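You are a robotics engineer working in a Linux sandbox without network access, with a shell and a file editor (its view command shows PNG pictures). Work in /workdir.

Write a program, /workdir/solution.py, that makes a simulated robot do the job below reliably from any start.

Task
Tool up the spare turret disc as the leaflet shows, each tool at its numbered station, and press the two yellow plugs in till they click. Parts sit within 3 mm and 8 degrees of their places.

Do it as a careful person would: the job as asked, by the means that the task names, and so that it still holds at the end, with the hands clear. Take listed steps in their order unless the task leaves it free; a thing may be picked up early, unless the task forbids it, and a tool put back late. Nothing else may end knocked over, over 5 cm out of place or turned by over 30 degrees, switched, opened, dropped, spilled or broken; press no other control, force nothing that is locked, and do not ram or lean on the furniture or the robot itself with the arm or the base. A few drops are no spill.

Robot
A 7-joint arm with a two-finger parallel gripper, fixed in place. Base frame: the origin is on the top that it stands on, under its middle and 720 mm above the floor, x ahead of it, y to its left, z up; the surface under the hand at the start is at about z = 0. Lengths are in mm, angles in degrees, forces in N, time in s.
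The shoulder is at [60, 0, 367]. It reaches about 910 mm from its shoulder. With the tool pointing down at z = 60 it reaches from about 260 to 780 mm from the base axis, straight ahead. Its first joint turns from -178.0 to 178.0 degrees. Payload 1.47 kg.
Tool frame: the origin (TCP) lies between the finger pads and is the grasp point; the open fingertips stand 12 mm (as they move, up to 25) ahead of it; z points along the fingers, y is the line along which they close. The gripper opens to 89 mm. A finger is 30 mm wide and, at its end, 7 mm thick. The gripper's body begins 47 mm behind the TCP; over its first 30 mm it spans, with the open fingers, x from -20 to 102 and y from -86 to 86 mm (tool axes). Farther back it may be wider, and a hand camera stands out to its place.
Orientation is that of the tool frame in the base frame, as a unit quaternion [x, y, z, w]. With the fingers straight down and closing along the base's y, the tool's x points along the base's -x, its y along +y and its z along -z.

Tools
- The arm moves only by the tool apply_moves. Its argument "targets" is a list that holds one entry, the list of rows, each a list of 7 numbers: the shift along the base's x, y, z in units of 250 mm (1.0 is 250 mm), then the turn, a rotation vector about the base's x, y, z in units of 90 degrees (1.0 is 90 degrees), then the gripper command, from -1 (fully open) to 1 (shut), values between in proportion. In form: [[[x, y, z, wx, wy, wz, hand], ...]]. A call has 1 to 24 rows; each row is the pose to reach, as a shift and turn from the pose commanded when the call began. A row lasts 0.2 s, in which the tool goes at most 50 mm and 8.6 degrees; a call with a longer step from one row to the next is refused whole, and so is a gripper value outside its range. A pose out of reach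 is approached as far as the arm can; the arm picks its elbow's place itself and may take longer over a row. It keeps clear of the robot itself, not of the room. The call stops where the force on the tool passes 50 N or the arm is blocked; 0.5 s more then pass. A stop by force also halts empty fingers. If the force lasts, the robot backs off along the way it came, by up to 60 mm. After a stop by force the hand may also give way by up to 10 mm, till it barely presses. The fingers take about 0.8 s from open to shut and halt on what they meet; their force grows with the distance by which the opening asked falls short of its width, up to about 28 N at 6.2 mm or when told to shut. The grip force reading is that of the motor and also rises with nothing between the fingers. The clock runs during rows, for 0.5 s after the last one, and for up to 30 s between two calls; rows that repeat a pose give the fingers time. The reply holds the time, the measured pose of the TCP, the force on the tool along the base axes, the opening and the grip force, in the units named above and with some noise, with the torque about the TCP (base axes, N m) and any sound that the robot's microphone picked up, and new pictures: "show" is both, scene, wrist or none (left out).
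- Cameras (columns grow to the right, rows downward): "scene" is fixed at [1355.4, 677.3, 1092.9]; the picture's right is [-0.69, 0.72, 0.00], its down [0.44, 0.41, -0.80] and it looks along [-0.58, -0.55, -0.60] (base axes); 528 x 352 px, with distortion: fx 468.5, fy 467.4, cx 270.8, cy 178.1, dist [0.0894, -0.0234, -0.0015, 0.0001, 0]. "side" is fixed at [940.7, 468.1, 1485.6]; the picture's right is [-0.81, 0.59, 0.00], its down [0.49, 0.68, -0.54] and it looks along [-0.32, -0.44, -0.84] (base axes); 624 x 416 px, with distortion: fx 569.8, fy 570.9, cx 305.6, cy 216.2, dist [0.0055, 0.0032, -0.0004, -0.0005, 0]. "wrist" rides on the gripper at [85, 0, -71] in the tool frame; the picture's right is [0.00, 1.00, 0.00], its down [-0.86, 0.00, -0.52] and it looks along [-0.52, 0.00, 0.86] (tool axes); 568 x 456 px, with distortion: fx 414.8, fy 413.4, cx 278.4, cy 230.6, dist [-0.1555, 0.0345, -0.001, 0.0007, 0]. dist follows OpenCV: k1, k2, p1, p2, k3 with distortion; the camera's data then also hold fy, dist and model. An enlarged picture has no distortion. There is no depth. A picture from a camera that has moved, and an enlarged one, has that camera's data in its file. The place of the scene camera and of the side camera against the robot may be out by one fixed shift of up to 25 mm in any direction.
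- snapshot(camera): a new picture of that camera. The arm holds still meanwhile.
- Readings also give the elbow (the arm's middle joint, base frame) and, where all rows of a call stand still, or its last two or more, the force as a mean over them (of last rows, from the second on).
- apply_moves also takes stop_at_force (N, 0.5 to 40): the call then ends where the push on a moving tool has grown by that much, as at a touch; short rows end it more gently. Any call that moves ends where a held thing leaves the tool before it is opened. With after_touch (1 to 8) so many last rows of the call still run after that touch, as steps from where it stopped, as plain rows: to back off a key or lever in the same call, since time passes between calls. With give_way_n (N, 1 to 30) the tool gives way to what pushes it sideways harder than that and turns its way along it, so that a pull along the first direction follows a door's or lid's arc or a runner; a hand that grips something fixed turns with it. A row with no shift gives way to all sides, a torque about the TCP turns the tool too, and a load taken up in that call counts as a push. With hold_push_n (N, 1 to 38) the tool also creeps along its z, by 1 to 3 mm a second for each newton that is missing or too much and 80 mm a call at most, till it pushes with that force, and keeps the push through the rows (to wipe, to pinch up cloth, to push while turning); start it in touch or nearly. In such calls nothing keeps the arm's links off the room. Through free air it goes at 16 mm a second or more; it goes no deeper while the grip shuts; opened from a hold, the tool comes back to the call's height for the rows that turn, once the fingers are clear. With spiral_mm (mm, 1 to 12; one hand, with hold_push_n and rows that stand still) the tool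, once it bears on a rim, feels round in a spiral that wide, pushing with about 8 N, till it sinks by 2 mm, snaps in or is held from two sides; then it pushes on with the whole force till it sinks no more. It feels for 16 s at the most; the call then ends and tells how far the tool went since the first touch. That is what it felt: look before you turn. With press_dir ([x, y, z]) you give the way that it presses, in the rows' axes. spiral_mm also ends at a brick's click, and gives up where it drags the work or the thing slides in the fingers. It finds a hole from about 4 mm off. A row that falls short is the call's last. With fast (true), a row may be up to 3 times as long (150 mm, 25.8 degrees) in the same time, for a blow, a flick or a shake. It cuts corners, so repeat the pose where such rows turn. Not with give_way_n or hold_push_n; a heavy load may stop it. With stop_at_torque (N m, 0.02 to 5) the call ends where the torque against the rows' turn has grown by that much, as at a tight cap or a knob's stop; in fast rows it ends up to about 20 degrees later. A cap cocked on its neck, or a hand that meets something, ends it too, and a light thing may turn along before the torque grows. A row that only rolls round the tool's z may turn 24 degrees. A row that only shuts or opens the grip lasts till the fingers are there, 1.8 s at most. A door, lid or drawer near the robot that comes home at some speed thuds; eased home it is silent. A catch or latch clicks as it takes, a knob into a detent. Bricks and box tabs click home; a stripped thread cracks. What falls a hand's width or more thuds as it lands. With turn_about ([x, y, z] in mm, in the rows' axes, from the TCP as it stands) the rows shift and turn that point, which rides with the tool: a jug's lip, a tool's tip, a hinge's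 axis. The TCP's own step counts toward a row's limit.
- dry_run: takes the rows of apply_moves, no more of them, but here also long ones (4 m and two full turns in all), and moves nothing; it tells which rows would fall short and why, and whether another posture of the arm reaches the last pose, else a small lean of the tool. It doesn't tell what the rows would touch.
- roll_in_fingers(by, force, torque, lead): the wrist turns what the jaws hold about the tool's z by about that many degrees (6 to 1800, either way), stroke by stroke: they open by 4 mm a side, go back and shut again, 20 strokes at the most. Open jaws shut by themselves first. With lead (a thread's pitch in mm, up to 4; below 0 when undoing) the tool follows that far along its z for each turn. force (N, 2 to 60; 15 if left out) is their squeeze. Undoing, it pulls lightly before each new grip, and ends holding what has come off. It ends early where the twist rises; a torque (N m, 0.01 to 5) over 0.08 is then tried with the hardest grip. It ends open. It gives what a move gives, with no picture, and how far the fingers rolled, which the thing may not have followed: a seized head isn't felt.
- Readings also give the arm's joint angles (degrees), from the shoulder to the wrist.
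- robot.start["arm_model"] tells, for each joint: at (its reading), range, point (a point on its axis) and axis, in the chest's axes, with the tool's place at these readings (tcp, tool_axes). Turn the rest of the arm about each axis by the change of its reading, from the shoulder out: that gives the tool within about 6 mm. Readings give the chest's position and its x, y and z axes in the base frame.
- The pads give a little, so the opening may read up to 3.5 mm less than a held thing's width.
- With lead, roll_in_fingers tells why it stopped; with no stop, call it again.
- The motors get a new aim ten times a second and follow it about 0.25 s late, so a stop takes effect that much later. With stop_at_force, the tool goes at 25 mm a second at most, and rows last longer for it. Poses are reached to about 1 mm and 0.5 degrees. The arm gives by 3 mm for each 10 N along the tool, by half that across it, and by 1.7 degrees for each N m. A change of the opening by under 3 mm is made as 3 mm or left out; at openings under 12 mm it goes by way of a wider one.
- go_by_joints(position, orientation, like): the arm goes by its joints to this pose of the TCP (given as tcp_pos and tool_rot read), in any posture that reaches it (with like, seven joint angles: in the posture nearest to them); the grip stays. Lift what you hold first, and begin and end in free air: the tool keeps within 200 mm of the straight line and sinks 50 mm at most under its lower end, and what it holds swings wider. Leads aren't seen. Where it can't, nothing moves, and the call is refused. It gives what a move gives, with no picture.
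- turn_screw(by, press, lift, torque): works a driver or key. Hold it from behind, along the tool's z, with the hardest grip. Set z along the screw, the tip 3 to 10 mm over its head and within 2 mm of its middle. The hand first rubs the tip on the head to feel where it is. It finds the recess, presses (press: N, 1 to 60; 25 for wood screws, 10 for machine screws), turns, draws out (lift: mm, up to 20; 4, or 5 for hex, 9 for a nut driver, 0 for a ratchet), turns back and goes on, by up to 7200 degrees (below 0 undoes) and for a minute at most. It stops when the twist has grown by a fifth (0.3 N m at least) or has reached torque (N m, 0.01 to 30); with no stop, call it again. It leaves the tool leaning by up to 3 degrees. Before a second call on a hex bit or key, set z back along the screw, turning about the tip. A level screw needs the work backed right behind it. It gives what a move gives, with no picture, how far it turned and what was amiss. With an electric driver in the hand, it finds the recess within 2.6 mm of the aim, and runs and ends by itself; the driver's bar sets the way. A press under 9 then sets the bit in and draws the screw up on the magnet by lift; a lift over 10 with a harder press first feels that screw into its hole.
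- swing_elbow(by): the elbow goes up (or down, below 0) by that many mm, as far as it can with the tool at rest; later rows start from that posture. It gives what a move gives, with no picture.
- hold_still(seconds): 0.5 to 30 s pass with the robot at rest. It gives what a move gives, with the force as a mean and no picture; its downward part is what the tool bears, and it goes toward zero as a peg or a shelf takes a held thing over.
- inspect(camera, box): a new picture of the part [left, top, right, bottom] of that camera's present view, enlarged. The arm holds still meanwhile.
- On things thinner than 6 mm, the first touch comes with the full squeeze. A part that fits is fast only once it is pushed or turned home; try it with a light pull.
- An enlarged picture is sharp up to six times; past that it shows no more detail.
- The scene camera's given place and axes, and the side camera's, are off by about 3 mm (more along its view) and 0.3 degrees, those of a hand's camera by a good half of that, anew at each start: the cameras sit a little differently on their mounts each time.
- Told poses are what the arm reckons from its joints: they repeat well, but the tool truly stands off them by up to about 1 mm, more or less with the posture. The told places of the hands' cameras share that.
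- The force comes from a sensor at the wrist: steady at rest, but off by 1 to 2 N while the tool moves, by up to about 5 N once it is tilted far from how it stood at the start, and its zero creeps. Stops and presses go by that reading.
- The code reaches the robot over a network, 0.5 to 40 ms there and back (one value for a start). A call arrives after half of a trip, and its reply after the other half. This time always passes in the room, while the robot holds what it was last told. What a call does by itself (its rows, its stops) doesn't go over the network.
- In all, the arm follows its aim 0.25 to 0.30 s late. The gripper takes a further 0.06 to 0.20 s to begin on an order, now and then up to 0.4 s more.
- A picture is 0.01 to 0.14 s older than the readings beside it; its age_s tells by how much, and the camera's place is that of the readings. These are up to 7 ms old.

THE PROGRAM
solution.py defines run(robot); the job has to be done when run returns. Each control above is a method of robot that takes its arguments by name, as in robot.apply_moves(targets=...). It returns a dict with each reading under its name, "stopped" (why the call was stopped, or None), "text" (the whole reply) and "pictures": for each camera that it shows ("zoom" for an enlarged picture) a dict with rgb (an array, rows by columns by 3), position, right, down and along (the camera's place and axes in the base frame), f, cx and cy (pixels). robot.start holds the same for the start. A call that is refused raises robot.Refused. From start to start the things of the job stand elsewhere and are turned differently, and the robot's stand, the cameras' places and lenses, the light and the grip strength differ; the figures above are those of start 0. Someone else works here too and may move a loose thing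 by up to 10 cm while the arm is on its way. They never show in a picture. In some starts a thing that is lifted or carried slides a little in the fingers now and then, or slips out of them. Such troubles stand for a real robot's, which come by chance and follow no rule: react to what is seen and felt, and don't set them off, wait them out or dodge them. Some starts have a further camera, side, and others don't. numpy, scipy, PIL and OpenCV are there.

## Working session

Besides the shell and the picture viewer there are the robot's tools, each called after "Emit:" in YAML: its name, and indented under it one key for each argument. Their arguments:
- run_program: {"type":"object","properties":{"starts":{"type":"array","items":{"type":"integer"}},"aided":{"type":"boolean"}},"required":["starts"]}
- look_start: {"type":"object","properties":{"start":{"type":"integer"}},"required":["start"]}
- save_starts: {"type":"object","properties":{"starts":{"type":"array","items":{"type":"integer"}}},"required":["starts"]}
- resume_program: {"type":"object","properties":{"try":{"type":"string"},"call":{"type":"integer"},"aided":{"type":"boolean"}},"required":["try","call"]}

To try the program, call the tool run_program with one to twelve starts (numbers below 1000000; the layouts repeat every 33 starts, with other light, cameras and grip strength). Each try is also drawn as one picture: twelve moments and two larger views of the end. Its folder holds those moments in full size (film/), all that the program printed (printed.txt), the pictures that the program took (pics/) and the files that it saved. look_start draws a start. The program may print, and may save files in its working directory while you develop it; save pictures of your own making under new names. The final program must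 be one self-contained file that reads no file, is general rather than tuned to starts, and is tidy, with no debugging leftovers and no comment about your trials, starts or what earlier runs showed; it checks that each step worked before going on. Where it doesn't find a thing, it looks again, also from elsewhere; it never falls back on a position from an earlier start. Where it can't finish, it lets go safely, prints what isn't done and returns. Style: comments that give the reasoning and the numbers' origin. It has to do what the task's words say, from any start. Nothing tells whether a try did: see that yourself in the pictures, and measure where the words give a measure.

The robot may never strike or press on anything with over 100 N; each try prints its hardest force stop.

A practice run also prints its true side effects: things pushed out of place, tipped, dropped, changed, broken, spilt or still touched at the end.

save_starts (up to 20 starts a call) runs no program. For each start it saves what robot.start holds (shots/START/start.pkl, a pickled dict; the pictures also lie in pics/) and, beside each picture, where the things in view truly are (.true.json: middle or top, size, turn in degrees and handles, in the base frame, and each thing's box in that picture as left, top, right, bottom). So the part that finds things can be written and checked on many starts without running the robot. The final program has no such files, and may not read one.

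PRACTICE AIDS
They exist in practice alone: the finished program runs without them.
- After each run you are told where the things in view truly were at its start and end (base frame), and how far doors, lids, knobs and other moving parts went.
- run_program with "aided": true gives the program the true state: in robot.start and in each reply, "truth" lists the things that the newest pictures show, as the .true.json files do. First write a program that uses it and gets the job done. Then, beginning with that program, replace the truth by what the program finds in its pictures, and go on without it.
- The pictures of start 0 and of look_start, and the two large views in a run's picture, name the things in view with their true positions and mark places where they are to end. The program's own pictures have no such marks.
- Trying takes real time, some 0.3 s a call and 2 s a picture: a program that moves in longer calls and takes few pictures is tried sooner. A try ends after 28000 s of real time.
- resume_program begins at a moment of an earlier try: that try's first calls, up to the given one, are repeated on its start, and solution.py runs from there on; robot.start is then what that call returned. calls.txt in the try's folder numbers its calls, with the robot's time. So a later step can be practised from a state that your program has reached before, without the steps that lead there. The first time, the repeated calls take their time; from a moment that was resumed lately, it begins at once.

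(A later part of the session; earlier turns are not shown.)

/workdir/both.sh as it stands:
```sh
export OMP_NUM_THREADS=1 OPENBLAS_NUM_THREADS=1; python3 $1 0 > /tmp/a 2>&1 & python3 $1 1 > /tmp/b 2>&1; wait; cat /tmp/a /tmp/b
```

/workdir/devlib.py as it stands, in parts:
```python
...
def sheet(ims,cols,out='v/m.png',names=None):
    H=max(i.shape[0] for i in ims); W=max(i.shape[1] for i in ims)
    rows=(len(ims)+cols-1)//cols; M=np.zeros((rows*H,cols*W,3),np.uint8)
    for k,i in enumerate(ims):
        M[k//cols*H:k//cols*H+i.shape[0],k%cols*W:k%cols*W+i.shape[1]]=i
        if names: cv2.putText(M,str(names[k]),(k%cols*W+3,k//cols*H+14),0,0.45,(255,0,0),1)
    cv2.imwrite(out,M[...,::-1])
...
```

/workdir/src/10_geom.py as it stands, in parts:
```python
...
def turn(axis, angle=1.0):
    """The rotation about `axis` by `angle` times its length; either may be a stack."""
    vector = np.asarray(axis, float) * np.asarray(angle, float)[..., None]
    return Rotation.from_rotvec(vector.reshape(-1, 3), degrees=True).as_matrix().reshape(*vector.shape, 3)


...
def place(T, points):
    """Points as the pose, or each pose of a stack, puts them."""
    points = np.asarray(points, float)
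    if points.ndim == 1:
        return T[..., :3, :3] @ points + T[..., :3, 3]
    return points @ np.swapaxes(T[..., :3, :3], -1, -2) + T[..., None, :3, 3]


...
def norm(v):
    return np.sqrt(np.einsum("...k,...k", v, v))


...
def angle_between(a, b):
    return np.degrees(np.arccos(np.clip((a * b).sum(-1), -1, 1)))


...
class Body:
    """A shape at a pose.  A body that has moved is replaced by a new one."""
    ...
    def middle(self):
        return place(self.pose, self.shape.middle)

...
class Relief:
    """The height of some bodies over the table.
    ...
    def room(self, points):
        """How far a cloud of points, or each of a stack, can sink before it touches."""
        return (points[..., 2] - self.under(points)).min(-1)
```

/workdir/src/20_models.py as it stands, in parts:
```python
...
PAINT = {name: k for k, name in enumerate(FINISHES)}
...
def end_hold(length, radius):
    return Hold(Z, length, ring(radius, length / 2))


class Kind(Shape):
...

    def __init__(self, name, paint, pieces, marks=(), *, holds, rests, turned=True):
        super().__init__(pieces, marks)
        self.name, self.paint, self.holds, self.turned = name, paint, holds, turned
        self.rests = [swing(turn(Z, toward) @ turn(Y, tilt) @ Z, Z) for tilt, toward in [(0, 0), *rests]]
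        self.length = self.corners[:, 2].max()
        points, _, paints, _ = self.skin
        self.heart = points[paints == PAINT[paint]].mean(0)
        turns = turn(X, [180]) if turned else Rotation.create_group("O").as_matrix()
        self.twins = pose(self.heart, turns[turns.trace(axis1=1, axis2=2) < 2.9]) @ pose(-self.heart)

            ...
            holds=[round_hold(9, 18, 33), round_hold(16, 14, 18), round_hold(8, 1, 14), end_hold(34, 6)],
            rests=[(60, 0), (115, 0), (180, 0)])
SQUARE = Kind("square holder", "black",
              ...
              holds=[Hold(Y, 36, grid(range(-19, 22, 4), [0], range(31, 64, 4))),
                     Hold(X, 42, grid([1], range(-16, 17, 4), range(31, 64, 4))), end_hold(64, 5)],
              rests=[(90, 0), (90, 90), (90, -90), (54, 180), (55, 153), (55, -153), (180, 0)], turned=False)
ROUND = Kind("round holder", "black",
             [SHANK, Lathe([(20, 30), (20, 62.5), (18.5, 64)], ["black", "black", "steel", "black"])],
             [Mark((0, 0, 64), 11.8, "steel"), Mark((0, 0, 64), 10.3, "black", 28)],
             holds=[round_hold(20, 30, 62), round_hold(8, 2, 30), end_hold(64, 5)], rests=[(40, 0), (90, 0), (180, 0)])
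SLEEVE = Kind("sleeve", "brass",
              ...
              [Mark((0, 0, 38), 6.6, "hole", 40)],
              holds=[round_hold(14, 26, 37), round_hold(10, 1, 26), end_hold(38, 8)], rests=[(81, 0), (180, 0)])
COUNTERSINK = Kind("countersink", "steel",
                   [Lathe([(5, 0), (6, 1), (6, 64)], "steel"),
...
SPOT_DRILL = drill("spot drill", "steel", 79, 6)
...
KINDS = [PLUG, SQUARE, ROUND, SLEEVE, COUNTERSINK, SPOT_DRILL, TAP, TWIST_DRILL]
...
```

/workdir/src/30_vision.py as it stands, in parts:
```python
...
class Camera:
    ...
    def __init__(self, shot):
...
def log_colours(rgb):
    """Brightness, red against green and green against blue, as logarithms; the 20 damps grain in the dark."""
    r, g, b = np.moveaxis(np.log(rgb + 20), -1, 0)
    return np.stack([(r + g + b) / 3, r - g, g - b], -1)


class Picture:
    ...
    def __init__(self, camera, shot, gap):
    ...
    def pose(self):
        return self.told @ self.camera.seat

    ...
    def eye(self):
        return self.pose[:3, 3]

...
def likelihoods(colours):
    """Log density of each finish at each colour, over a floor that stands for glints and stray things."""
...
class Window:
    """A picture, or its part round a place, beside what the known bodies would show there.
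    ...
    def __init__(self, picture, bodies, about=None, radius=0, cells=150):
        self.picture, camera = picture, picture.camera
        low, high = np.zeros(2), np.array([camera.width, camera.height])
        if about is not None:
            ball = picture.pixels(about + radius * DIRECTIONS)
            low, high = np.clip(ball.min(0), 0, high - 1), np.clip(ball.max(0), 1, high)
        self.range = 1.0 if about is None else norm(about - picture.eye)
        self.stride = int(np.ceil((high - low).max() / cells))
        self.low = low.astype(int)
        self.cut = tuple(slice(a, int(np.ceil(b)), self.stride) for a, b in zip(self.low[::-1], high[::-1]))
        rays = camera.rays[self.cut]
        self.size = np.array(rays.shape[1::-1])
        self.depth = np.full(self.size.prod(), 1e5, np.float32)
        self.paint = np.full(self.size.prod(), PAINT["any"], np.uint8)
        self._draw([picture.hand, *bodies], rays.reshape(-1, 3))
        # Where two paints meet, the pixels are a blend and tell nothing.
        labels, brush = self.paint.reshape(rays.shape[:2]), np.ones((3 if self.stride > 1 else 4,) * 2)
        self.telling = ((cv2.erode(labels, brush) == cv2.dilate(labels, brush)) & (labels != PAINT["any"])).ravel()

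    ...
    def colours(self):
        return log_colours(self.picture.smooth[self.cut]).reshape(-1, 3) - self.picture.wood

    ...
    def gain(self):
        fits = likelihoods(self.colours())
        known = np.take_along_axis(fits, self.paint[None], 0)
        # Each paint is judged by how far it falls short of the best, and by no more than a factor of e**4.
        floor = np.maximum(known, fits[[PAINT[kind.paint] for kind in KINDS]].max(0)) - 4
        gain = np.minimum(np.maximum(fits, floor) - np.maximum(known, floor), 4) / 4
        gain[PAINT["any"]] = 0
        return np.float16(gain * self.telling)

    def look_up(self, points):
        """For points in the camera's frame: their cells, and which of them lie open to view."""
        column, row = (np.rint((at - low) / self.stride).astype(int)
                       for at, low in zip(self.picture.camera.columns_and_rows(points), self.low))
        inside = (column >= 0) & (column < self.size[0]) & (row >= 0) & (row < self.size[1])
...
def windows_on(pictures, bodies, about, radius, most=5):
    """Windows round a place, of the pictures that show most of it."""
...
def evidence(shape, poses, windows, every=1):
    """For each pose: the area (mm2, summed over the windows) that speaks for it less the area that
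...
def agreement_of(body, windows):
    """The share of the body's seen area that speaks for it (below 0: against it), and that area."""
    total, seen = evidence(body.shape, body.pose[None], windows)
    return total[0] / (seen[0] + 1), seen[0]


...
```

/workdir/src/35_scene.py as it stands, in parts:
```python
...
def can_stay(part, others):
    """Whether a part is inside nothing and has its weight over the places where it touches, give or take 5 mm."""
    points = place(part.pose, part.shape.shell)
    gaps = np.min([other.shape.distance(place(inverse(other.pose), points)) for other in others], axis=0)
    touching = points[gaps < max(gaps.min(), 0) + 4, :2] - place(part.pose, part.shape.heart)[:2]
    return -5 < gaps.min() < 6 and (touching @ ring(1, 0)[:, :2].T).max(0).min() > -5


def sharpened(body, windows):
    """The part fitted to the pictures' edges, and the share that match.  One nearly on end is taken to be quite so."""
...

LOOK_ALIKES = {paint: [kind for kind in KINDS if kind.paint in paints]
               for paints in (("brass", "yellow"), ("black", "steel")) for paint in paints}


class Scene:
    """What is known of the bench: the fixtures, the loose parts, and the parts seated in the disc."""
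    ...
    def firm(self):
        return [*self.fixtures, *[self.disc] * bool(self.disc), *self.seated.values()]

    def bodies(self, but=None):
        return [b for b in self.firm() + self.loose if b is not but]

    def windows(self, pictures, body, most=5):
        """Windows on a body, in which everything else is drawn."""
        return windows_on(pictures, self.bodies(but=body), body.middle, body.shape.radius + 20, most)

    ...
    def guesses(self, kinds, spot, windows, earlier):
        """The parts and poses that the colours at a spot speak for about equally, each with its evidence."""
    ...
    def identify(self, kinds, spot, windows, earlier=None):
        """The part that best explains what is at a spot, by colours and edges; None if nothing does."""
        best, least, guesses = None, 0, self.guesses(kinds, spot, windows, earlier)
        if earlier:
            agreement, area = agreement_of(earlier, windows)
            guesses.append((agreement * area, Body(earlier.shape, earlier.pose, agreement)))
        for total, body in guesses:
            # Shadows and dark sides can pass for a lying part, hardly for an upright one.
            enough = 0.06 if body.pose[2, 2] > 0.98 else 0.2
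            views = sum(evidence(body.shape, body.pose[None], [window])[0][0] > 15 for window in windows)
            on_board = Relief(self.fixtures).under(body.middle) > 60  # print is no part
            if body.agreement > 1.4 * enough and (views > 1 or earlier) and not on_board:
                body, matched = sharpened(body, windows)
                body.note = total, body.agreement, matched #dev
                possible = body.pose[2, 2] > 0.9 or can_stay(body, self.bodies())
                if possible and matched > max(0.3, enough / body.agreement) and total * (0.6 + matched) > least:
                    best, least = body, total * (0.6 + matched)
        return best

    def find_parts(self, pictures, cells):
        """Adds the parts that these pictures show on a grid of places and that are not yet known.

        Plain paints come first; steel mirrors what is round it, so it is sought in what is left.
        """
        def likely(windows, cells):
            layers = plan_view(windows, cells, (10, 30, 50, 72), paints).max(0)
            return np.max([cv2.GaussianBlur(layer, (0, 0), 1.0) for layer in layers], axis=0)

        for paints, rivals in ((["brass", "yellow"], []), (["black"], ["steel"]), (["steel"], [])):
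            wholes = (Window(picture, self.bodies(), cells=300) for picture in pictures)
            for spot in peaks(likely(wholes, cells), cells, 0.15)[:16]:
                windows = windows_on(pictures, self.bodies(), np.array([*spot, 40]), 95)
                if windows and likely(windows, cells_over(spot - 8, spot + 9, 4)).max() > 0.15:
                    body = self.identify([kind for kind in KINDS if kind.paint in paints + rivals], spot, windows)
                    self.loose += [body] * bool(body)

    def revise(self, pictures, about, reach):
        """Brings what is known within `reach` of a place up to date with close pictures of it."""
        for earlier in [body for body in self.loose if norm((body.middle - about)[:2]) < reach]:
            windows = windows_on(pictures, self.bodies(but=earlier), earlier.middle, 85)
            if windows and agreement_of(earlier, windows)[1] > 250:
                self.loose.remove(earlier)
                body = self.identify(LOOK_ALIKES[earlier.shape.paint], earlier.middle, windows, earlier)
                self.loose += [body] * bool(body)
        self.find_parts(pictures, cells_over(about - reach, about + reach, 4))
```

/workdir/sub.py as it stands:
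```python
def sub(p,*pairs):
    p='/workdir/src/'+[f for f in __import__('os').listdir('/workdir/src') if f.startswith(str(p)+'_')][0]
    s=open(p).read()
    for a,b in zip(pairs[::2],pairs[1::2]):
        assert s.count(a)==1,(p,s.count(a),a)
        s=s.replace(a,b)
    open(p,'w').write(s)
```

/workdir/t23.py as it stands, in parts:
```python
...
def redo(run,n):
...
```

```bash
cd /workdir && cat >> devlib.py <<'EOF'
_kept2=kept
def kept(run,n):
    sc,pics,d=_kept2(run,n)
    if run=='025_start32': pics[0].camera.seat=pose((-2.69,0.61,1.94),turn(np.array([.2,.08,0])))
    return sc,pics,d
EOF
cat > t26.py <<'EOF'
from t23 import *
_id=Scene.identify
def identify(self,kinds,spot,windows,earlier=None):
    G=self.guesses(kinds,spot,windows,earlier); print(' spot',spot.round(),'earlier',earlier and (earlier.shape.name,earlier.middle.round()),len(windows))
    for total,b in G:
        s,m=sharpened(b,windows); print('    ',b.shape.name,b.middle.round(),'T%d'%angle_between(b.pose[:3,2],Z),round(total),round(b.agreement,2),'->',s.middle.round(),'T%d'%angle_between(s.pose[:3,2],Z),round(m,2),can_stay(s,self.bodies()),[round(evidence(b.shape,b.pose[None],[w])[0][0]) for w in windows])
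    return _id(self,kinds,spot,windows,earlier)
Scene.identify=identify
if __name__=='__main__':
  for n in sys.argv[2:]:
    print('==',n); sc,pics,d,out=redo(sys.argv[1],int(n)); print(out)
EOF
python3 t26.py 025_start32 85 92 110
```

```text
== 85
 spot [ 117. -286.   67.] earlier ('twist drill', array([ 117., -286.,   67.])) 2
     twist drill [ 119. -286.   66.] T1 1033 0.76 -> [ 119. -286.   67.] T0 0.56 False [600, 439]
     twist drill [ 119. -285.   66.] T1 1033 0.75 -> [ 119. -286.   67.] T0 0.56 False [595, 447]
 spot [  63. -286.   57.] earlier ('thread tap', array([  63., -286.,   57.])) 2
     thread tap [  65. -290.   83.] T3 907 0.6 -> [  63. -286.   80.] T0 0.44 True [552, 370]
     thread tap [  64. -287.   57.] T0 917 0.81 -> [  63. -286.   57.] T0 0.6 False [515, 404]
 spot [  86. -308.    5.] earlier ('spot drill', array([  86., -308.,    5.])) 2
     countersink [  87. -316.   34.] T85 698 0.33 -> [  87. -319.   31.] T89 0.22 True [371, 378]
     countersink [  89. -315.   30.] T86 700 0.36 -> [  90. -319.   31.] T89 0.21 True [487, 267]
     thread tap [  87. -311.   25.] T81 590 0.37 -> [  87. -310.   22.] T79 0.12 False [713, -56]
     countersink [  87. -317.   36.] T92 669 0.32 -> [  86. -319.   31.] T89 0.2 True [446, 301]
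     countersink [  89. -317.   33.] T94 682 0.34 -> [  88. -319.   31.] T90 0.22 True [445, 321]
     thread tap [  89. -310.   14.] T100 561 0.45 -> [  91. -307.   12.] T103 0.29 False [704, -73]
 spot [ 168. -294.] earlier None 2
     square holder [ 190. -275.   89.] T167 1007 0.37 -> [ 191. -275.   91.] T169 0.1 False [1275, -143]
     square holder [ 187. -283.   95.] T137 1172 0.32 -> [ 189. -284.   96.] T136 0.07 False [1470, -154]
     round holder [ 178. -280.   86.] T164 988 0.53 -> [ 177. -280.   87.] T162 0.08 False [1149, -39]
     countersink [ 179. -281.   94.] T1 976 0.86 -> [ 182. -282.   96.] T3 0.15 True [990, -7]
     countersink [ 177. -280.   93.] T14 953 0.82 -> [ 175. -279.   93.] T12 0.12 True [998, 4]
     square holder [ 184. -264.   91.] T101 1114 0.38 -> [ 181. -263.   89.] T101 0.08 True [1322, -70]
     square holder [ 190. -283.   93.] T50 987 0.31 -> [ 190. -283.   93.] T49 0.1 False [1307, -198]
 spot [ 120. -270.] earlier None 2
     square holder [ 130. -248.   64.] T177 977 0.27 -> [ 130. -247.   63.] T174 0.15 True [1743, -690]
     square holder [ 135. -259.   72.] T99 1129 0.31 -> [ 139. -261.   73.] T99 0.06 True [1957, -690]
     countersink [ 120. -270.   76.] T6 990 0.85 -> [ 119. -272.   77.] T7 0.1 True [1036, -12]
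     countersink [ 128. -260.   68.] T153 1045 0.69 -> [ 129. -259.   68.] T152 0.11 True [1242, -68]
     spot drill [ 121. -272.   72.] T5 927 0.94 -> [ 120. -274.   72.] T6 0.2 True [959, -7]
     spot drill [ 121. -273.   72.] T3 910 0.97 -> [ 118. -274.   73.] T0 0.2 True [927, -1]
     square holder [ 120. -247.   70.] T93 969 0.29 -> [ 117. -250.   67.] T91 0.22 True [1699, -611]
     countersink [ 126. -259.   72.] T28 963 0.76 -> [ 127. -259.   71.] T29 0.09 True [1139, -57]
 spot [ 124. -242.] earlier None 2
     square holder [ 128. -266.   67.] T145 1203 0.32 -> [ 131. -268.   68.] T145 0.07 False [1803, -452]
     countersink [ 128. -260.   68.] T153 1090 0.68 -> [ 129. -260.   68.] T151 0.11 True [1304, -79]
     square holder [ 129. -266.   69.] T65 1082 0.29 -> [ 130. -266.   68.] T63 0.05 True [1715, -499]
     countersink [ 126. -258.   72.] T28 982 0.75 -> [ 127. -259.   71.] T29 0.1 True [1164, -61]
 spot [ 120. -202.] earlier None 2
     square holder [ 122. -228.   68.] T94 630 0.26 -> [ 123. -228.   68.] T94 0.1 True [973, -277]
     round holder [ 121. -231.   52.] T104 611 0.27 -> [ 119. -228.   52.] T105 0.08 False [923, -236]
     countersink [ 121. -230.   59.] T58 626 0.68 -> [ 123. -229.   58.] T56 0.05 False [704, -1]
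     square holder [ 120. -234.   65.] T173 676 0.24 -> [ 118. -233.   65.] T169 0.07 True [1083, -338]
     countersink [ 121. -225.   55.] T112 654 0.61 -> [ 121. -226.   55.] T111 0.02 False [781, -46]
     countersink [ 121. -232.   59.] T124 723 0.62 -> [ 122. -234.   60.] T123 0.03 False [866, -54]
     spot drill [ 130. -234.   38.] T90 645 0.67 -> [ 131. -234.   37.] T92 0.08 True [709, -21]
 spot [ 168. -230.] earlier None 2
     square holder [ 178. -261.   81.] T7 934 0.4 -> [ 178. -262.   83.] T8 0.11 True [980, -8]
     round holder [ 168. -263.   81.] T131 1078 0.46 -> [ 171. -265.   85.] T135 0.12 True [1285, -74]
     square holder [ 189. -257.   85.] T87 954 0.31 -> [ 190. -259.   87.] T87 0.11 False [1167, -137]
 spot [  80. -314.] earlier None 2
     countersink [  87. -315.   31.] T84 547 0.37 -> [  87. -319.   31.] T89 0.21 True [307, 275]
     countersink [  97. -314.   28.] T92 505 0.34 -> [  97. -315.   28.] T92 0.09 False [310, 253]
     countersink [  95. -317.   32.] T90 540 0.32 -> [  95. -319.   31.] T90 0.23 True [321, 274]
     countersink [  84. -316.   31.] T84 546 0.34 -> [  81. -319.   31.] T88 0.2 True [338, 246]
 spot [  32. -314.] earlier None 2
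     countersink [  55. -314.   29.] T76 654 0.39 -> [  56. -317.   29.] T78 0.14 True [382, 341]
     countersink [  50. -314.   22.] T66 573 0.37 -> [  51. -315.   23.] T65 0.08 False [318, 326]
     countersink [  49. -315.   26.] T101 573 0.34 -> [  47. -313.   25.] T103 0.05 False [297, 347]
 spot [  -0. -210.] earlier None 2
     square holder [  33. -211.   53.] T92 381 0.26 -> [  32. -211.   50.] T97 0.12 True [723, -307]
     countersink [  11. -212.   55.] T113 335 0.33 -> [  13. -213.   55.] T111 0.08 False [647, -270]
     spot drill [   6. -218.   46.] T105 326 0.52 -> [   7. -216.   44.] T112 0.17 False [469, -103]
     spot drill [   9. -218.   48.] T109 336 0.58 -> [   9. -217.   46.] T112 0.18 False [451, -74]
     square holder [  23. -215.   72.] T99 395 0.34 -> [  23. -214.   70.] T98 0.12 True [585, -141]
 spot [ 124. -266.] earlier None 2
     countersink [ 119. -271.   76.] T5 957 0.87 -> [ 118. -274.   77.] T0 0.11 False [987, -4]
     countersink [ 144. -261.   67.] T75 808 0.59 -> [ 147. -263.   69.] T70 0.08 True [1100, -198]
     countersink [ 128. -263.   71.] T158 973 0.69 -> [ 129. -265.   69.] T160 0.1 True [1184, -91]
     spot drill [ 121. -272.   72.] T5 892 0.96 -> [ 117. -273.   72.] T0 0.15 True [920, -3]
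     spot drill [ 123. -272.   71.] T2 886 0.93 -> [ 125. -276.   72.] T0 0.23 True [915, -17]
     countersink [ 123. -261.   75.] T17 922 0.74 -> [ 125. -261.   75.] T21 0.07 True [1042, -72]
 spot [  52. -246.] earlier None 2
     countersink [  55. -256.   76.] T2 494 0.47 -> [  54. -258.   76.] T4 0.1 True [-2, 504]
     countersink [  48. -226.   42.] T83 527 0.75 -> [  47. -223.   42.] T80 0.08 True [-65, 626]
     countersink [  69. -249.   63.] T137 614 0.54 -> [  70. -249.   63.] T135 0.09 False [-198, 888]
     spot drill [  58. -246.   71.] T18 542 0.61 -> [  59. -248.   70.] T19 0.07 False [-28, 598]
     spot drill [  52. -243.   38.] T90 492 0.94 -> [  53. -243.   37.] T87 0.07 True [0, 524]
     spot drill [  54. -242.   69.] T29 516 0.75 -> [  54. -242.   69.] T29 0.02 False [-1, 581]
     countersink [  65. -246.   58.] T43 509 0.54 -> [  66. -245.   59.] T41 0.12 False [-136, 708]
     spot drill [  54. -246.   64.] T144 517 0.74 -> [  53. -247.   65.] T144 0.04 False [-2, 583]
 spot [ 124. -246.] earlier None 2
     countersink [ 119. -268.   76.] T7 1011 0.87 -> [ 119. -268.   77.] T7 0.06 True [1057, -6]
     countersink [ 129. -260.   68.] T155 1119 0.7 -> [ 129. -258.   68.] T153 0.12 True [1290, -33]
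     spot drill [ 121. -271.   72.] T1 926 0.97 -> [ 117. -274.   73.] T0 0.14 True [935, 0]
     spot drill [ 129. -258.   68.] T31 904 0.78 -> [ 130. -257.   65.] T31 0.18 True [1032, -16]
     countersink [ 123. -260.   73.] T26 961 0.72 -> [ 124. -259.   73.] T31 0.06 True [1142, -63]
 spot [ 160. -266.] earlier None 2
     countersink [ 184. -261.   75.] T62 869 0.69 -> [ 184. -259.   76.] T61 0.05 False [976, 0]
     countersink [ 180. -277.   92.] T40 1064 0.83 -> [ 181. -278.   93.] T41 0.14 False [1202, -6]
     spot drill [ 171. -277.   87.] T159 907 0.86 -> [ 170. -277.   88.] T159 0.1 False [1019, 0]
     countersink [ 182. -278.   89.] T138 1017 0.85 -> [ 181. -279.   90.] T139 0.2 False [1151, -8]
     spot drill [ 172. -281.   89.] T19 944 0.8 -> [ 174. -281.   89.] T17 0.11 False [986, 8]
 spot [ -24. -298.] earlier None 2
     countersink [  -7. -303.   39.] T77 564 0.4 -> [  -6. -301.   37.] T79 0.11 True [613, 7]
     spot drill [  -2. -309.   32.] T57 564 0.42 -> [  -1. -310.   30.] T58 0.1 True [545, 88]
     countersink [ -12. -303.   36.] T105 536 0.4 -> [ -12. -301.   36.] T102 0.1 True [444, 158]
     spot drill [   7. -309.   32.] T119 588 0.42 -> [   7. -308.   31.] T117 0.11 False [565, 96]
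 spot [ 116. -210.] earlier None 2
     countersink [ 124. -231.   60.] T127 696 0.64 -> [ 126. -230.   60.] T125 0.04 False [819, -37]
     countersink [ 122. -247.   49.] T62 859 0.71 -> [ 123. -246.   48.] T65 0.08 False [974, -8]
     spot drill [ 128. -242.   38.] T90 716 0.71 -> [ 129. -243.   38.] T91 0.09 True [796, -30]
     spot drill [ 124. -246.   55.] T122 790 0.74 -> [ 122. -248.   55.] T120 0.06 False [889, -1]
 spot [  32. -314.] earlier None 2
     countersink [  55. -314.   29.] T76 654 0.39 -> [  56. -317.   29.] T78 0.14 True [382, 341]
     countersink [  50. -314.   22.] T66 573 0.37 -> [  51. -315.   23.] T65 0.08 False [318, 326]
     countersink [  49. -315.   26.] T101 573 0.34 -> [  47. -313.   25.] T103 0.05 False [297, 347]
 spot [ -24. -238.] earlier None 2
     countersink [ -23. -261.   42.] T84 367 0.6 -> [ -22. -260.   42.] T82 0.06 True [441, -51]
     countersink [ -24. -265.   43.] T87 428 0.81 -> [ -23. -266.   42.] T90 0.08 False [479, -16]
 spot [  12. -298.] earlier None 2
     countersink [  12. -306.   38.] T75 503 0.35 -> [  12. -306.   38.] T75 0.08 True [-19, 581]
     countersink [  17. -309.   33.] T63 501 0.29 -> [  15. -308.   34.] T60 0.07 True [-78, 641]
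     spot drill [  21. -309.   33.] T115 415 0.32 -> [  19. -308.   34.] T118 0.11 True [0, 466]
     countersink [   6. -304.   38.] T104 428 0.31 -> [   6. -304.   38.] T105 0.11 True [66, 415]
     countersink [  11. -311.   32.] T112 518 0.34 -> [  11. -312.   32.] T110 0.09 True [101, 480]
     spot drill [  11. -308.   34.] T62 427 0.36 -> [  11. -307.   35.] T61 0.11 True [24, 456]
 spot [  80. -314.] earlier None 2
     countersink [  87. -315.   31.] T84 547 0.37 -> [  87. -319.   31.] T89 0.21 True [307, 275]
     countersink [  97. -314.   28.] T92 505 0.34 -> [  97. -315.   28.] T92 0.09 False [310, 253]
     countersink [  95. -317.   32.] T90 540 0.32 -> [  95. -319.   31.] T90 0.23 True [321, 274]
     countersink [  84. -316.   31.] T84 546 0.34 -> [  81. -319.   31.] T88 0.2 True [338, 246]
 spot [ -16. -206.] earlier None 2
     countersink [   0. -216.   47.] T94 352 0.27 -> [   1. -214.   47.] T92 0.15 False [750, -354]
     spot drill [   5. -219.   45.] T74 331 0.43 -> [   6. -216.   44.] T70 0.17 True [513, -141]
     spot drill [   4. -216.   45.] T107 349 0.5 -> [   6. -215.   44.] T111 0.18 False [501, -110]
 spot [  16. -226.] earlier None 2
     countersink [  44. -236.   67.] T44 648 0.68 -> [  44. -238.   66.] T44 0.05 False [734, -6]
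     countersink [  43. -235.   61.] T132 736 0.69 -> [  42. -234.   61.] T131 0.07 False [903, -76]
     spot drill [  46. -239.   58.] T129 668 0.84 -> [  46. -238.   58.] T130 0.07 False [760, -9]
 spot [ 104. -314.] earlier None 2
     countersink [ 106. -316.   32.] T85 494 0.31 -> [ 107. -319.   31.] T89 0.25 True [315, 216]
     countersink [ 114. -293.   41.] T86 470 0.35 -> [ 118. -292.   40.] T90 0.13 True [-49, 556]
     countersink [ 113. -288.   46.] T93 481 0.35 -> [ 109. -285.   47.] T93 0.03 True [-200, 740]
     spot drill [ 123. -304.   69.] T25 559 0.33 -> [ 123. -304.   70.] T26 0.12 False [-338, 966]
 spot [ 168. -230.] earlier None 2
     countersink [ 188. -245.   91.] T85 623 0.55 -> [ 188. -244.   91.] T83 0.09 False [669, 0]
     countersink [ 180. -251.   69.] T71 599 0.43 -> [ 182. -250.   69.] T70 0.06 False [676, -3]
     countersink [ 185. -257.   73.] T113 664 0.5 -> [ 183. -256.   74.] T113 0.04 False [746, 0]
 spot [  92. -242.] earlier None 2
     spot drill [ 116. -255.   66.] T37 987 0.74 -> [ 113. -255.   68.] T38 0.07 False [1199, -89]
     countersink [ 117. -257.   64.] T141 1200 0.66 -> [ 117. -255.   63.] T144 0.07 True [1507, -159]
     spot drill [ 124. -257.   66.] T149 1084 0.83 -> [ 125. -256.   68.] T147 0.07 True [1248, -30]
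 spot [ 136. -306.] earlier None 2
     countersink [ 148. -284.   55.] T49 743 0.44 -> [ 151. -285.   55.] T47 0.07 False [888, -53]
[]
== 92
 spot [ 272. -211.   61.] earlier ('spot drill', array([ 272., -211.,   61.])) 2
     countersink [ 266. -231.   60.] T84 647 0.39 -> [ 267. -231.   63.] T87 0.17 False [185, 505]
     countersink [ 274. -221.   63.] T91 599 0.41 -> [ 274. -221.   64.] T89 0.23 False [151, 513]
     spot drill [ 271. -226.   61.] T91 564 0.46 -> [ 272. -223.   61.] T89 0.35 False [116, 488]
     spot drill [ 269. -225.   60.] T88 548 0.45 -> [ 269. -225.   61.] T88 0.15 False [136, 453]
     countersink [ 275. -220.   65.] T95 571 0.41 -> [ 275. -219.   63.] T101 0.25 False [210, 431]
     countersink [ 264. -234.   62.] T87 660 0.38 -> [ 264. -232.   60.] T89 0.11 False [175, 541]
     spot drill [ 272. -221.   60.] T86 534 0.49 -> [ 273. -218.   61.] T86 0.22 False [143, 436]
     spot drill [ 272. -223.   60.] T93 557 0.5 -> [ 272. -222.   58.] T97 0.28 False [157, 448]
 spot [ 250. -197.] earlier None 2
     countersink [ 258. -206.   60.] T84 436 0.24 -> [ 259. -205.   59.] T81 0.13 True [281, 183]
     countersink [ 256. -200.   60.] T82 411 0.26 -> [ 255. -200.   60.] T82 0.2 True [295, 145]
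     spot drill [ 261. -217.   56.] T90 450 0.3 -> [ 259. -216.   54.] T95 0.12 False [262, 217]
     spot drill [ 259. -210.   56.] T90 379 0.26 -> [ 261. -210.   59.] T94 0.15 True [251, 154]
     countersink [ 268. -219.   63.] T90 375 0.17 -> [ 267. -217.   62.] T89 0.13 True [280, 134]
     spot drill [ 260. -216.   59.] T95 402 0.29 -> [ 260. -218.   59.] T93 0.13 False [213, 227]
     spot drill [ 259. -211.   56.] T90 408 0.28 -> [ 259. -209.   56.] T89 0.11 True [257, 177]
 spot [ 262. -237.] earlier None 2
     countersink [ 259. -243.   61.] T86 783 0.37 -> [ 259. -244.   61.] T88 0.15 True [637, 207]
     countersink [ 258. -247.   62.] T88 815 0.36 -> [ 259. -248.   64.] T94 0.16 False [725, 164]
     spot drill [ 255. -243.   56.] T89 707 0.43 -> [ 254. -242.   56.] T86 0.19 True [560, 194]
     spot drill [ 256. -240.   56.] T89 751 0.46 -> [ 256. -239.   56.] T90 0.2 True [560, 242]
     countersink [ 258. -245.   70.] T104 671 0.32 -> [ 258. -245.   68.] T102 0.15 True [615, 138]
     countersink [ 259. -244.   63.] T90 795 0.36 -> [ 259. -244.   64.] T89 0.17 False [653, 223]
     spot drill [ 258. -238.   56.] T89 721 0.45 -> [ 259. -238.   58.] T89 0.2 True [567, 202]
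     spot drill [ 261. -235.   56.] T89 719 0.45 -> [ 262. -234.   58.] T90 0.19 True [551, 214]
 spot [ 270. -217.] earlier None 2
     countersink [ 265. -234.   63.] T92 730 0.37 -> [ 265. -232.   62.] T89 0.12 False [567, 245]
     countersink [ 264. -235.   62.] T89 745 0.37 -> [ 264. -233.   60.] T89 0.13 False [640, 178]
     spot drill [ 266. -230.   60.] T92 673 0.46 -> [ 265. -230.   61.] T92 0.17 False [529, 196]
     spot drill [ 271. -222.   59.] T85 658 0.5 -> [ 272. -220.   60.] T84 0.2 False [518, 201]
     countersink [ 273. -227.   68.] T82 662 0.35 -> [ 271. -228.   69.] T80 0.19 False [560, 151]
     countersink [ 271. -227.   63.] T90 672 0.37 -> [ 270. -228.   63.] T90 0.24 False [605, 136]
     spot drill [ 265. -230.   57.] T87 651 0.43 -> [ 264. -231.   58.] T88 0.14 True [511, 190]
     spot drill [ 271. -223.   59.] T94 648 0.51 -> [ 270. -221.   58.] T98 0.26 False [504, 202]
 spot [ 250. -193.] earlier None 2
     countersink [ 258. -200.   59.] T82 447 0.25 -> [ 256. -200.   58.] T78 0.16 True [344, 134]
     spot drill [ 258. -212.   57.] T90 401 0.28 -> [ 259. -211.   59.] T96 0.14 False [237, 192]
     spot drill [ 260. -212.   58.] T93 403 0.27 -> [ 258. -209.   58.] T95 0.11 False [263, 175]
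 spot [ 230. -269.] earlier None 2
     countersink [ 257. -248.   61.] T87 768 0.31 -> [ 257. -248.   61.] T89 0.15 False [692, 142]
     spot drill [ 258. -246.   61.] T97 649 0.32 -> [ 259. -247.   60.] T95 0.24 True [540, 180]
 spot [ 162. -173.] earlier None 2
     countersink [ 139. -176.   43.] T14 274 0.26 -> [ 139. -177.   44.] T13 0.1 True [345, -58]
     countersink [ 143. -162.  120.] T73 302 0.46 -> [ 143. -162.  120.] T72 0.2 False [340, 0]
     countersink [ 152. -163.  118.] T69 311 0.44 -> [ 152. -161.  117.] T71 0.2 False [349, 0]
     countersink [ 144. -165.  117.] T109 250 0.42 -> [ 145. -163.  116.] T109 0.15 False [280, 0]
 spot [ 370. -321.] earlier None 2
 spot [ 286. -269.] earlier None 2
     countersink [ 286. -286.   98.] T5 596 0.31 -> [ 286. -287.   98.] T7 0.14 True [887, -273]
     countersink [ 277. -251.   63.] T81 572 0.24 -> [ 276. -251.   61.] T78 0.12 True [718, -100]
     countersink [ 272. -269.   63.] T80 592 0.26 -> [ 272. -270.   62.] T75 0.15 True [892, -250]
     spot drill [ 272. -270.   62.] T81 512 0.29 -> [ 271. -270.   62.] T83 0.13 True [748, -178]
     spot drill [ 282. -281.   85.] T144 556 0.43 -> [ 284. -280.   82.] T146 0.12 False [720, -95]
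     countersink [ 276. -260.   65.] T95 567 0.23 -> [ 273. -261.   62.] T94 0.21 True [692, -55]
     spot drill [ 286. -280.   89.] T36 566 0.42 -> [ 288. -279.   88.] T34 0.11 False [712, -76]
 spot [ 162. -321.] earlier None 2
     spot drill [ 142. -318.   15.] T75 156 0.5 -> [ 142. -319.   15.] T75 0.29 True [167, 9]
     spot drill [ 142. -318.   16.] T107 160 0.48 -> [ 142. -319.   16.] T107 0.31 True [168, 12]
 spot [ 378. -305.] earlier None 2
 spot [ 266. -281.] earlier None 2
     countersink [ 284. -288.   98.] T12 568 0.28 -> [ 283. -291.   98.] T14 0.13 False [913, -315]
     countersink [ 277. -270.   64.] T84 522 0.21 -> [ 276. -269.   63.] T83 0.13 True [883, -328]
     countersink [ 270. -270.   71.] T68 531 0.22 -> [ 272. -271.   73.] T65 0.15 False [856, -259]
     spot drill [ 273. -272.   65.] T75 489 0.26 -> [ 271. -273.   64.] T75 0.14 True [738, -189]
     spot drill [ 281. -289.   82.] T143 509 0.4 -> [ 279. -291.   81.] T144 0.15 False [573, -1]
     countersink [ 268. -272.   73.] T114 494 0.21 -> [ 270. -271.   75.] T114 0.13 False [786, -231]
     spot drill [ 269. -272.   61.] T100 457 0.25 -> [ 271. -271.   60.] T97 0.11 True [698, -184]
     spot drill [ 284. -282.   84.] T39 536 0.42 -> [ 285. -282.   85.] T39 0.11 False [672, -70]
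['MISSING spot drill [ 272 -222   79] T51']
== 110
 spot [ 272. -216.   59.] earlier ('spot drill', array([ 272., -216.,   59.])) 2
     countersink [ 273. -221.   63.] T85 774 0.42 -> [ 274. -221.   66.] T87 0.16 True [624, 207]
     countersink [ 276. -230.   64.] T85 794 0.39 -> [ 276. -231.   62.] T90 0.11 True [747, 104]
     spot drill [ 274. -225.   59.] T91 671 0.43 -> [ 273. -224.   56.] T93 0.18 True [523, 197]
     spot drill [ 273. -227.   59.] T88 679 0.44 -> [ 273. -227.   59.] T89 0.16 True [529, 198]
     countersink [ 274. -224.   62.] T88 804 0.39 -> [ 274. -225.   62.] T88 0.13 True [676, 199]
     spot drill [ 280. -230.   59.] T87 676 0.43 -> [ 281. -231.   60.] T85 0.09 True [557, 171]
     spot drill [ 271. -220.   60.] T89 668 0.43 -> [ 271. -221.   60.] T96 0.15 True [494, 216]
 spot [ 262. -226.] earlier None 2
     countersink [ 273. -221.   63.] T85 915 0.42 -> [ 274. -221.   66.] T87 0.14 True [718, 264]
     countersink [ 277. -243.   65.] T83 980 0.42 -> [ 277. -241.   66.] T83 0.14 True [998, 49]
     spot drill [ 275. -237.   60.] T89 810 0.44 -> [ 275. -238.   59.] T91 0.15 True [819, 44]
     spot drill [ 273. -226.   60.] T90 799 0.43 -> [ 273. -227.   60.] T90 0.15 True [588, 263]
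     countersink [ 278. -230.   67.] T92 958 0.37 -> [ 276. -231.   66.] T91 0.16 False [913, 157]
     spot drill [ 275. -239.   61.] T90 818 0.44 -> [ 275. -238.   61.] T94 0.16 True [818, 55]
     spot drill [ 273. -219.   60.] T89 795 0.43 -> [ 273. -219.   58.] T96 0.17 True [566, 280]
 spot [ 246. -198.] earlier None 2
     countersink [ 269. -212.   60.] T83 847 0.34 -> [ 269. -211.   59.] T85 0.13 True [373, 528]
     countersink [ 268. -208.   62.] T88 786 0.32 -> [ 267. -208.   59.] T82 0.15 True [430, 425]
     spot drill [ 263. -204.   56.] T89 743 0.46 -> [ 261. -202.   56.] T90 0.19 True [474, 317]
     spot drill [ 260. -202.   56.] T89 739 0.45 -> [ 260. -202.   54.] T90 0.18 True [460, 326]
     countersink [ 266. -199.   63.] T91 720 0.3 -> [ 266. -199.   63.] T91 0.13 False [348, 450]
     countersink [ 261. -204.   60.] T85 765 0.35 -> [ 261. -205.   60.] T83 0.12 True [405, 415]
     spot drill [ 258. -201.   56.] T90 718 0.45 -> [ 256. -200.   56.] T91 0.14 True [442, 322]
     spot drill [ 263. -207.   56.] T89 766 0.45 -> [ 263. -209.   56.] T89 0.11 True [454, 361]
 spot [ 270. -222.] earlier None 2
     countersink [ 281. -243.   64.] T84 944 0.4 -> [ 281. -243.   67.] T87 0.13 False [990, 15]
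     countersink [ 279. -244.   64.] T84 1001 0.43 -> [ 280. -241.   66.] T83 0.17 True [1086, -19]
     countersink [ 280. -232.   69.] T94 911 0.35 -> [ 280. -232.   69.] T95 0.13 False [945, 79]
     countersink [ 281. -237.   69.] T96 950 0.37 -> [ 279. -237.   68.] T96 0.14 True [1070, -3]
 spot [ 162. -270.] earlier None 2
     countersink [ 155. -270.   67.] T81 446 0.56 -> [ 156. -272.   67.] T82 0.08 False [480, 0]
     countersink [ 159. -262.   78.] T56 518 0.56 -> [ 157. -264.   80.] T52 0.17 False [581, 1]
 spot [ 378. -326.] earlier None 1
 spot [ 242. -282.] earlier None 2
     countersink [ 258. -256.   60.] T84 572 0.22 -> [ 258. -254.   61.] T83 0.15 True [595, 13]
     countersink [ 261. -255.   69.] T103 694 0.26 -> [ 259. -257.   68.] T102 0.18 False [691, 88]
     spot drill [ 257. -250.   57.] T88 650 0.34 -> [ 257. -248.   57.] T93 0.19 True [511, 187]
     spot drill [ 255. -241.   56.] T90 697 0.4 -> [ 255. -242.   57.] T84 0.17 True [449, 294]
 spot [ 286. -274.] earlier None 2
     countersink [ 308. -281.   97.] T17 724 0.32 -> [ 308. -284.   96.] T19 0.1 False [964, -202]
     countersink [ 280. -252.   64.] T84 895 0.37 -> [ 279. -252.   64.] T84 0.12 True [914, 41]
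     countersink [ 290. -262.   88.] T140 884 0.43 -> [ 290. -261.   88.] T141 0.11 False [1161, -168]
     countersink [ 277. -244.   65.] T86 831 0.33 -> [ 277. -242.   67.] T88 0.14 True [942, -45]
     countersink [ 289. -264.   91.] T38 781 0.35 -> [ 288. -265.   90.] T37 0.13 False [1099, -222]
 spot [ 298. -302.] earlier None 2
     countersink [ 311. -286.   98.] T13 729 0.33 -> [ 312. -286.  101.] T14 0.17 False [897, -130]
     countersink [ 310. -286.   98.] T13 744 0.33 -> [ 311. -286.  101.] T15 0.17 False [904, -121]
 spot [ 262. -318.] earlier None 2
     spot drill [ 280. -292.   76.] T128 449 0.34 -> [ 279. -291.   76.] T128 0.15 False [566, -62]
     spot drill [ 282. -286.   77.] T54 518 0.35 -> [ 281. -287.   76.] T54 0.16 False [650, -67]
 spot [ 162. -314.] earlier None 2
     countersink [ 178. -315.   94.] T3 243 0.43 -> [ 177. -317.   94.] T0 0.13 True [253, -6]
     spot drill [ 178. -314.   89.] T0 246 0.42 -> [ 178. -316.   89.] T0 0.18 True [246, 0]
['MISSING spot drill [ 272 -222   79] T51']
```

```bash
cd /workdir && python3 - <<'EOF'
from sub import sub
sub(30, '''        self.range = 1.0 if about is None else norm(about - picture.eye)
''', '''        self.range = picture.eye[2] if about is None else norm(about - picture.eye)
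''', '''        fits = likelihoods(self.colours())
        known =''', '''        colours = self.colours()
        fits = likelihoods(colours)
        known =''', '''        gain[PAINT["any"]] = 0
''', '''        gain[PAINT["any"]] = 0
        # Any grey face can pass for steel.  But the steel things are slim, and so unlike most of the 50 mm round them.
        half = int(np.clip(25 * self.picture.camera.f[0] / self.range / self.stride, 1, 60))
        usual = cv2.medianBlur(np.uint8(self.picture.smooth[self.cut]), 2 * half + 1).reshape(-1, 3)
        unlike = norm((colours + self.picture.wood - log_colours(np.float32(usual))) / np.float32([0.12, 0.04, 0.04]))
        gain[PAINT["steel"]] = np.minimum(gain[PAINT["steel"]], np.maximum(unlike - 0.7, 0))
''')
sub(20, '''    def __init__(self, name, paint, pieces, marks=(), *, holds, rests, turned=True):
        super().__init__(pieces, marks)
        self.name, self.paint, self.holds, self.turned = name, paint, holds, turned
''', '''    def __init__(self, name, paint, pieces, marks=(), *, holds, rests, count=1, turned=True):
        super().__init__(pieces, marks)
        self.name, self.paint, self.holds, self.count, self.turned = name, paint, holds, count, turned
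''', '''rests=[(60, 0), (115, 0), (180, 0)])''', '''rests=[(60, 0), (115, 0), (180, 0)], count=2)''',
'''(180, 0)], turned=False)''', '''(180, 0)],
              count=2, turned=False)''',
''' end_hold(64, 5)], rests=[(40, 0), (90, 0), (180, 0)])''', ''' end_hold(64, 5)],
             rests=[(40, 0), (90, 0), (180, 0)], count=4)''',
''' end_hold(38, 8)], rests=[(81, 0), (180, 0)])''', ''' end_hold(38, 8)],
              rests=[(81, 0), (180, 0)], count=4)''')
sub(35, '''    """Whether a part is inside nothing and has its weight over the places where it touches, give or take 5 mm."""
    points = place(part.pose, part.shape.shell)
''', '''    """Whether a part is inside nothing and has its weight over the places where it touches, give or take 5 mm."""
    points = place(part.pose, part.shape.shell)
    if part.pose[2, 2] > 0.9:  # it may stand in a hole, so it only must not float
        return Relief(others, -6).room(points) < 8
''', '''                possible = body.pose[2, 2] > 0.9 or can_stay(body, self.bodies())
                if possible and matched > max(0.3, enough / body.agreement) and total * (0.6 + matched) > least:
''', '''                sure = matched > max(0.3, enough / body.agreement) and can_stay(body, self.bodies())
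                if sure and total * (0.6 + matched) > least:
''', '''LOOK_ALIKES = {paint: [kind for kind in KINDS if kind.paint in paints]
               for paints in (("brass", "yellow"), ("black", "steel")) for paint in paints}
''', '''LOOK_ALIKES = {paint: paints for paints in (["brass", "yellow"], ["black", "steel"]) for paint in paints}
''', '''    def windows(self, pictures, body, most=5):
''', '''    def unseated(self, paints):
        """The kinds of these paints of which some may be loose."""
        seated = [body.shape for body in self.seated.values()]
        return [kind for kind in KINDS if kind.paint in paints and seated.count(kind) < kind.count]

    def windows(self, pictures, body, most=5):
''', '''            wholes = (Window(picture, self.bodies(), cells=300) for picture in pictures)
''', '''            if not self.unseated(paints):
                continue
            wholes = (Window(picture, self.bodies(), cells=300) for picture in pictures)
''', '''self.identify([kind for kind in KINDS if kind.paint in paints + rivals], spot, windows)''', '''self.identify(self.unseated(paints + rivals), spot, windows)''',
'''self.identify(LOOK_ALIKES[earlier.shape.paint], earlier.middle''', '''self.identify(self.unseated(LOOK_ALIKES[earlier.shape.paint]), earlier.middle''')
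EOF
cat > t27.py <<'EOF'
from t23 import *
ims=[]
for n in (81,92,110):
    sc,pics,d=kept('025_start32',n); c=np.array([272,-222,79.]); sc.loose=[b for b in sc.loose if b.shape is not SPOT_DRILL]
    W=windows_on(pics,sc.bodies(),c,95)
    P=pose(c,turn(Z,np.arange(0,360,5))@turn(Y,51))@pose(-SPOT_DRILL.middle); t,a=evidence(SPOT_DRILL,P,W); k=t.argmax()
    b,m=sharpened(Body(SPOT_DRILL,P[k]),W); print(n,t[k].round(),(t/a)[k].round(2),m,b.middle.round(1),can_stay(b,sc.bodies()),Relief(sc.firm(),-6).room(place(b.pose,SPOT_DRILL.shell)),agreement_of(b,W))
    for w in W:
        g=np.float32(w.gain[PAINT['steel']]).reshape(w.size[::-1]); im=np.dstack([np.clip(-g,0,1),np.clip(g,0,1),0*g+.3*~w.telling.reshape(g.shape)])*255
        ims.append(cv2.resize(np.hstack([w.picture.rgb[w.cut],np.uint8(im)]),None,fx=2.5,fy=2.5,interpolation=0))
sheet(ims,2)
EOF
python3 t27.py
```

```text
81 617.0 0.51 0.719566145967438 [ 271.7 -222.1   79.4] True 0.4594767430358502 (np.float64(0.5418332638972813), np.float64(1151.5931970090214))
92 264.0 0.3 0.5289479185893189 [ 272.1 -222.5   79.2] True 0.22168083671208194 (np.float64(0.33279786032102526), np.float64(840.9327708542481))
110 386.0 0.43 0.6355592659219941 [ 272.1 -222.1   79.6] True 0.8483527785235481 (np.float64(0.40337900773358004), np.float64(919.6084070647277))
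```

View /workdir/v/m.png

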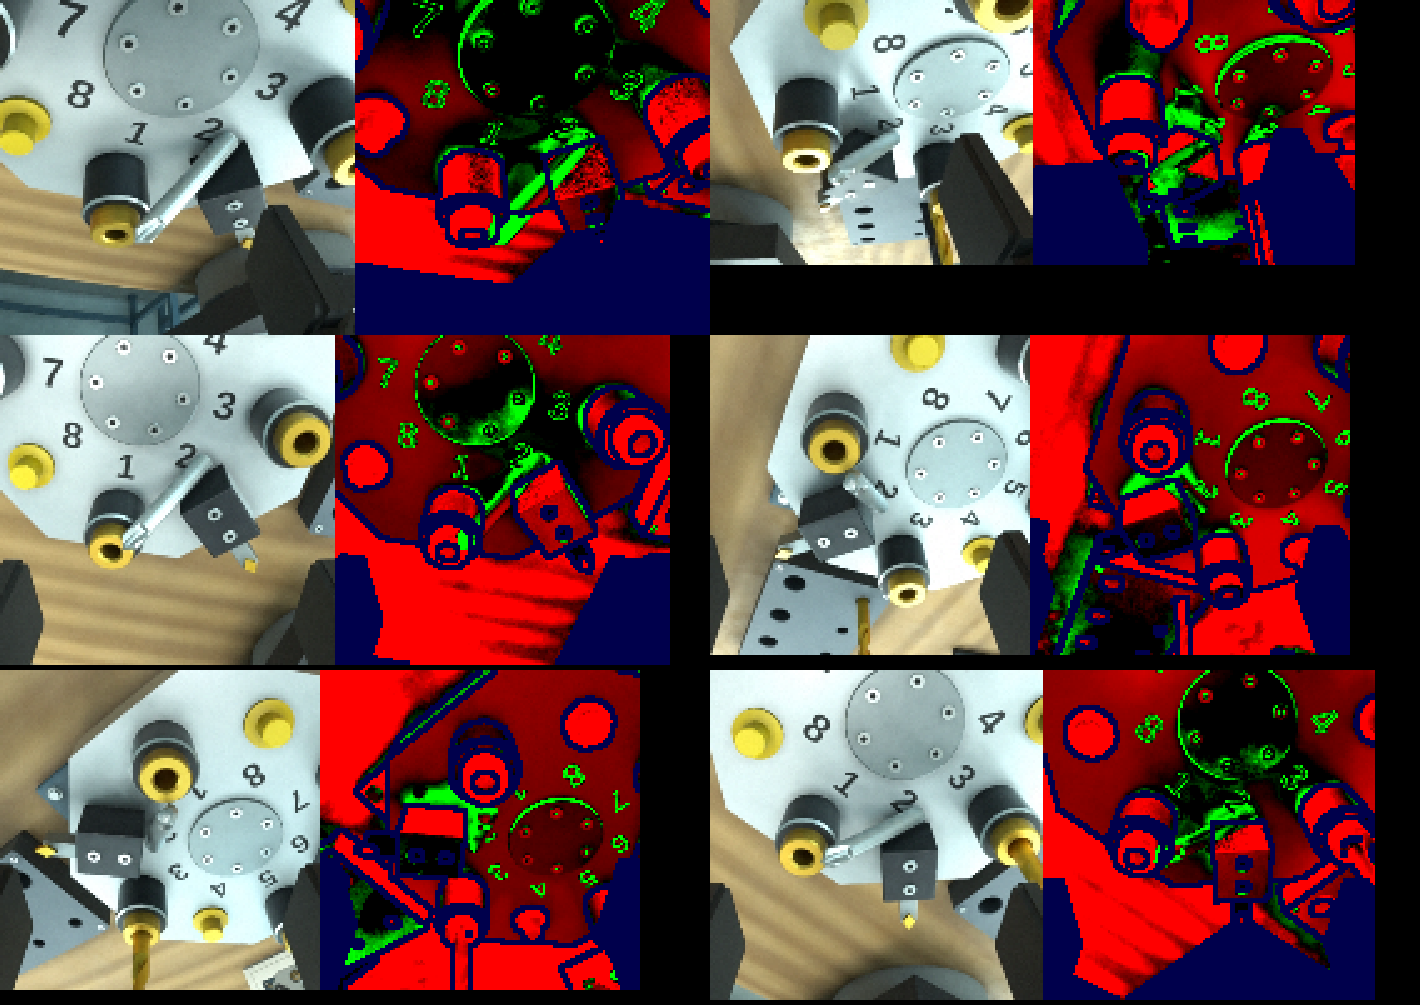

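```bash
cd /workdir; time RUNS="024_* 025_*" bash both.sh t23.py
```

```text
024_start15 44 close MISSING round holder [287 196  32] T180
024_start20 79 search MISSING spot drill [346 148  96] T0
024_start20 93 search MISSING spot drill [346 148  96] T0
024_start22 79 search MISSING spot drill [ 299 -140   96] T0
024_start22 92 search MISSING spot drill [ 299 -140   96] T0
024_start23 88 search MISSING spot drill [346 148  96] T0
024_start23 102 search MISSING spot drill [346 148  96] T0
025_start28 1 survey MISSING spot drill [  57 -286   45] T0
025_start32 91 search MISSING spot drill [ 272 -222   79] T51
025_start32 91 search GHOST spot drill [ -35 -310    7] T92 (969.17 0.51 0.42)
025_start32 95 search off spot drill [ 272 -222   79] e[-0.7 -3.7 -2.0] T128/51 (973.91 0.35 0.62)
025_start32 111 search MISSING spot drill [ 272 -222   79] T51
025_start32 111 search GHOST spot drill [ 103 -315   20] T68 (1174.43 0.51 0.39)
025_start32 113 search MISSING spot drill [ 272 -222   79] T51
22 time 7.0089910138737075 25.65903878211975 MB 253
024_start20 78 search MISSING spot drill [346 148  96] T0
024_start20 92 search MISSING spot drill [346 148  96] T0
024_start22 80 search MISSING spot drill [ 299 -140   96] T0
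024_start22 93 search MISSING spot drill [ 299 -140   96] T0
024_start22 93 search GHOST spot drill [ 262 -204   89] T11 (127.59 0.14 0.45)
024_start23 87 search MISSING spot drill [346 148  96] T0
024_start23 101 search MISSING spot drill [346 148  96] T0
024_start24 25 close off round holder [411 -67  25] e[6.3 -5.7 -5.2] T89/91 (2522.06 0.79 0.74)
024_start24 25 close MISSING round holder [418 -73  20] T90
025_start32 92 close MISSING spot drill [ 272 -222   79] T51
025_start32 110 close MISSING spot drill [ 272 -222   79] T51
025_start32 112 close MISSING spot drill [ 272 -222   79] T51
025_start32 115 close MISSING spot drill [ 272 -222   79] T51
22 time 6.235179781913757 29.429193258285522 MB 251
real	2m34.883s
user	4m47.031s
sys	0m3.769s
```

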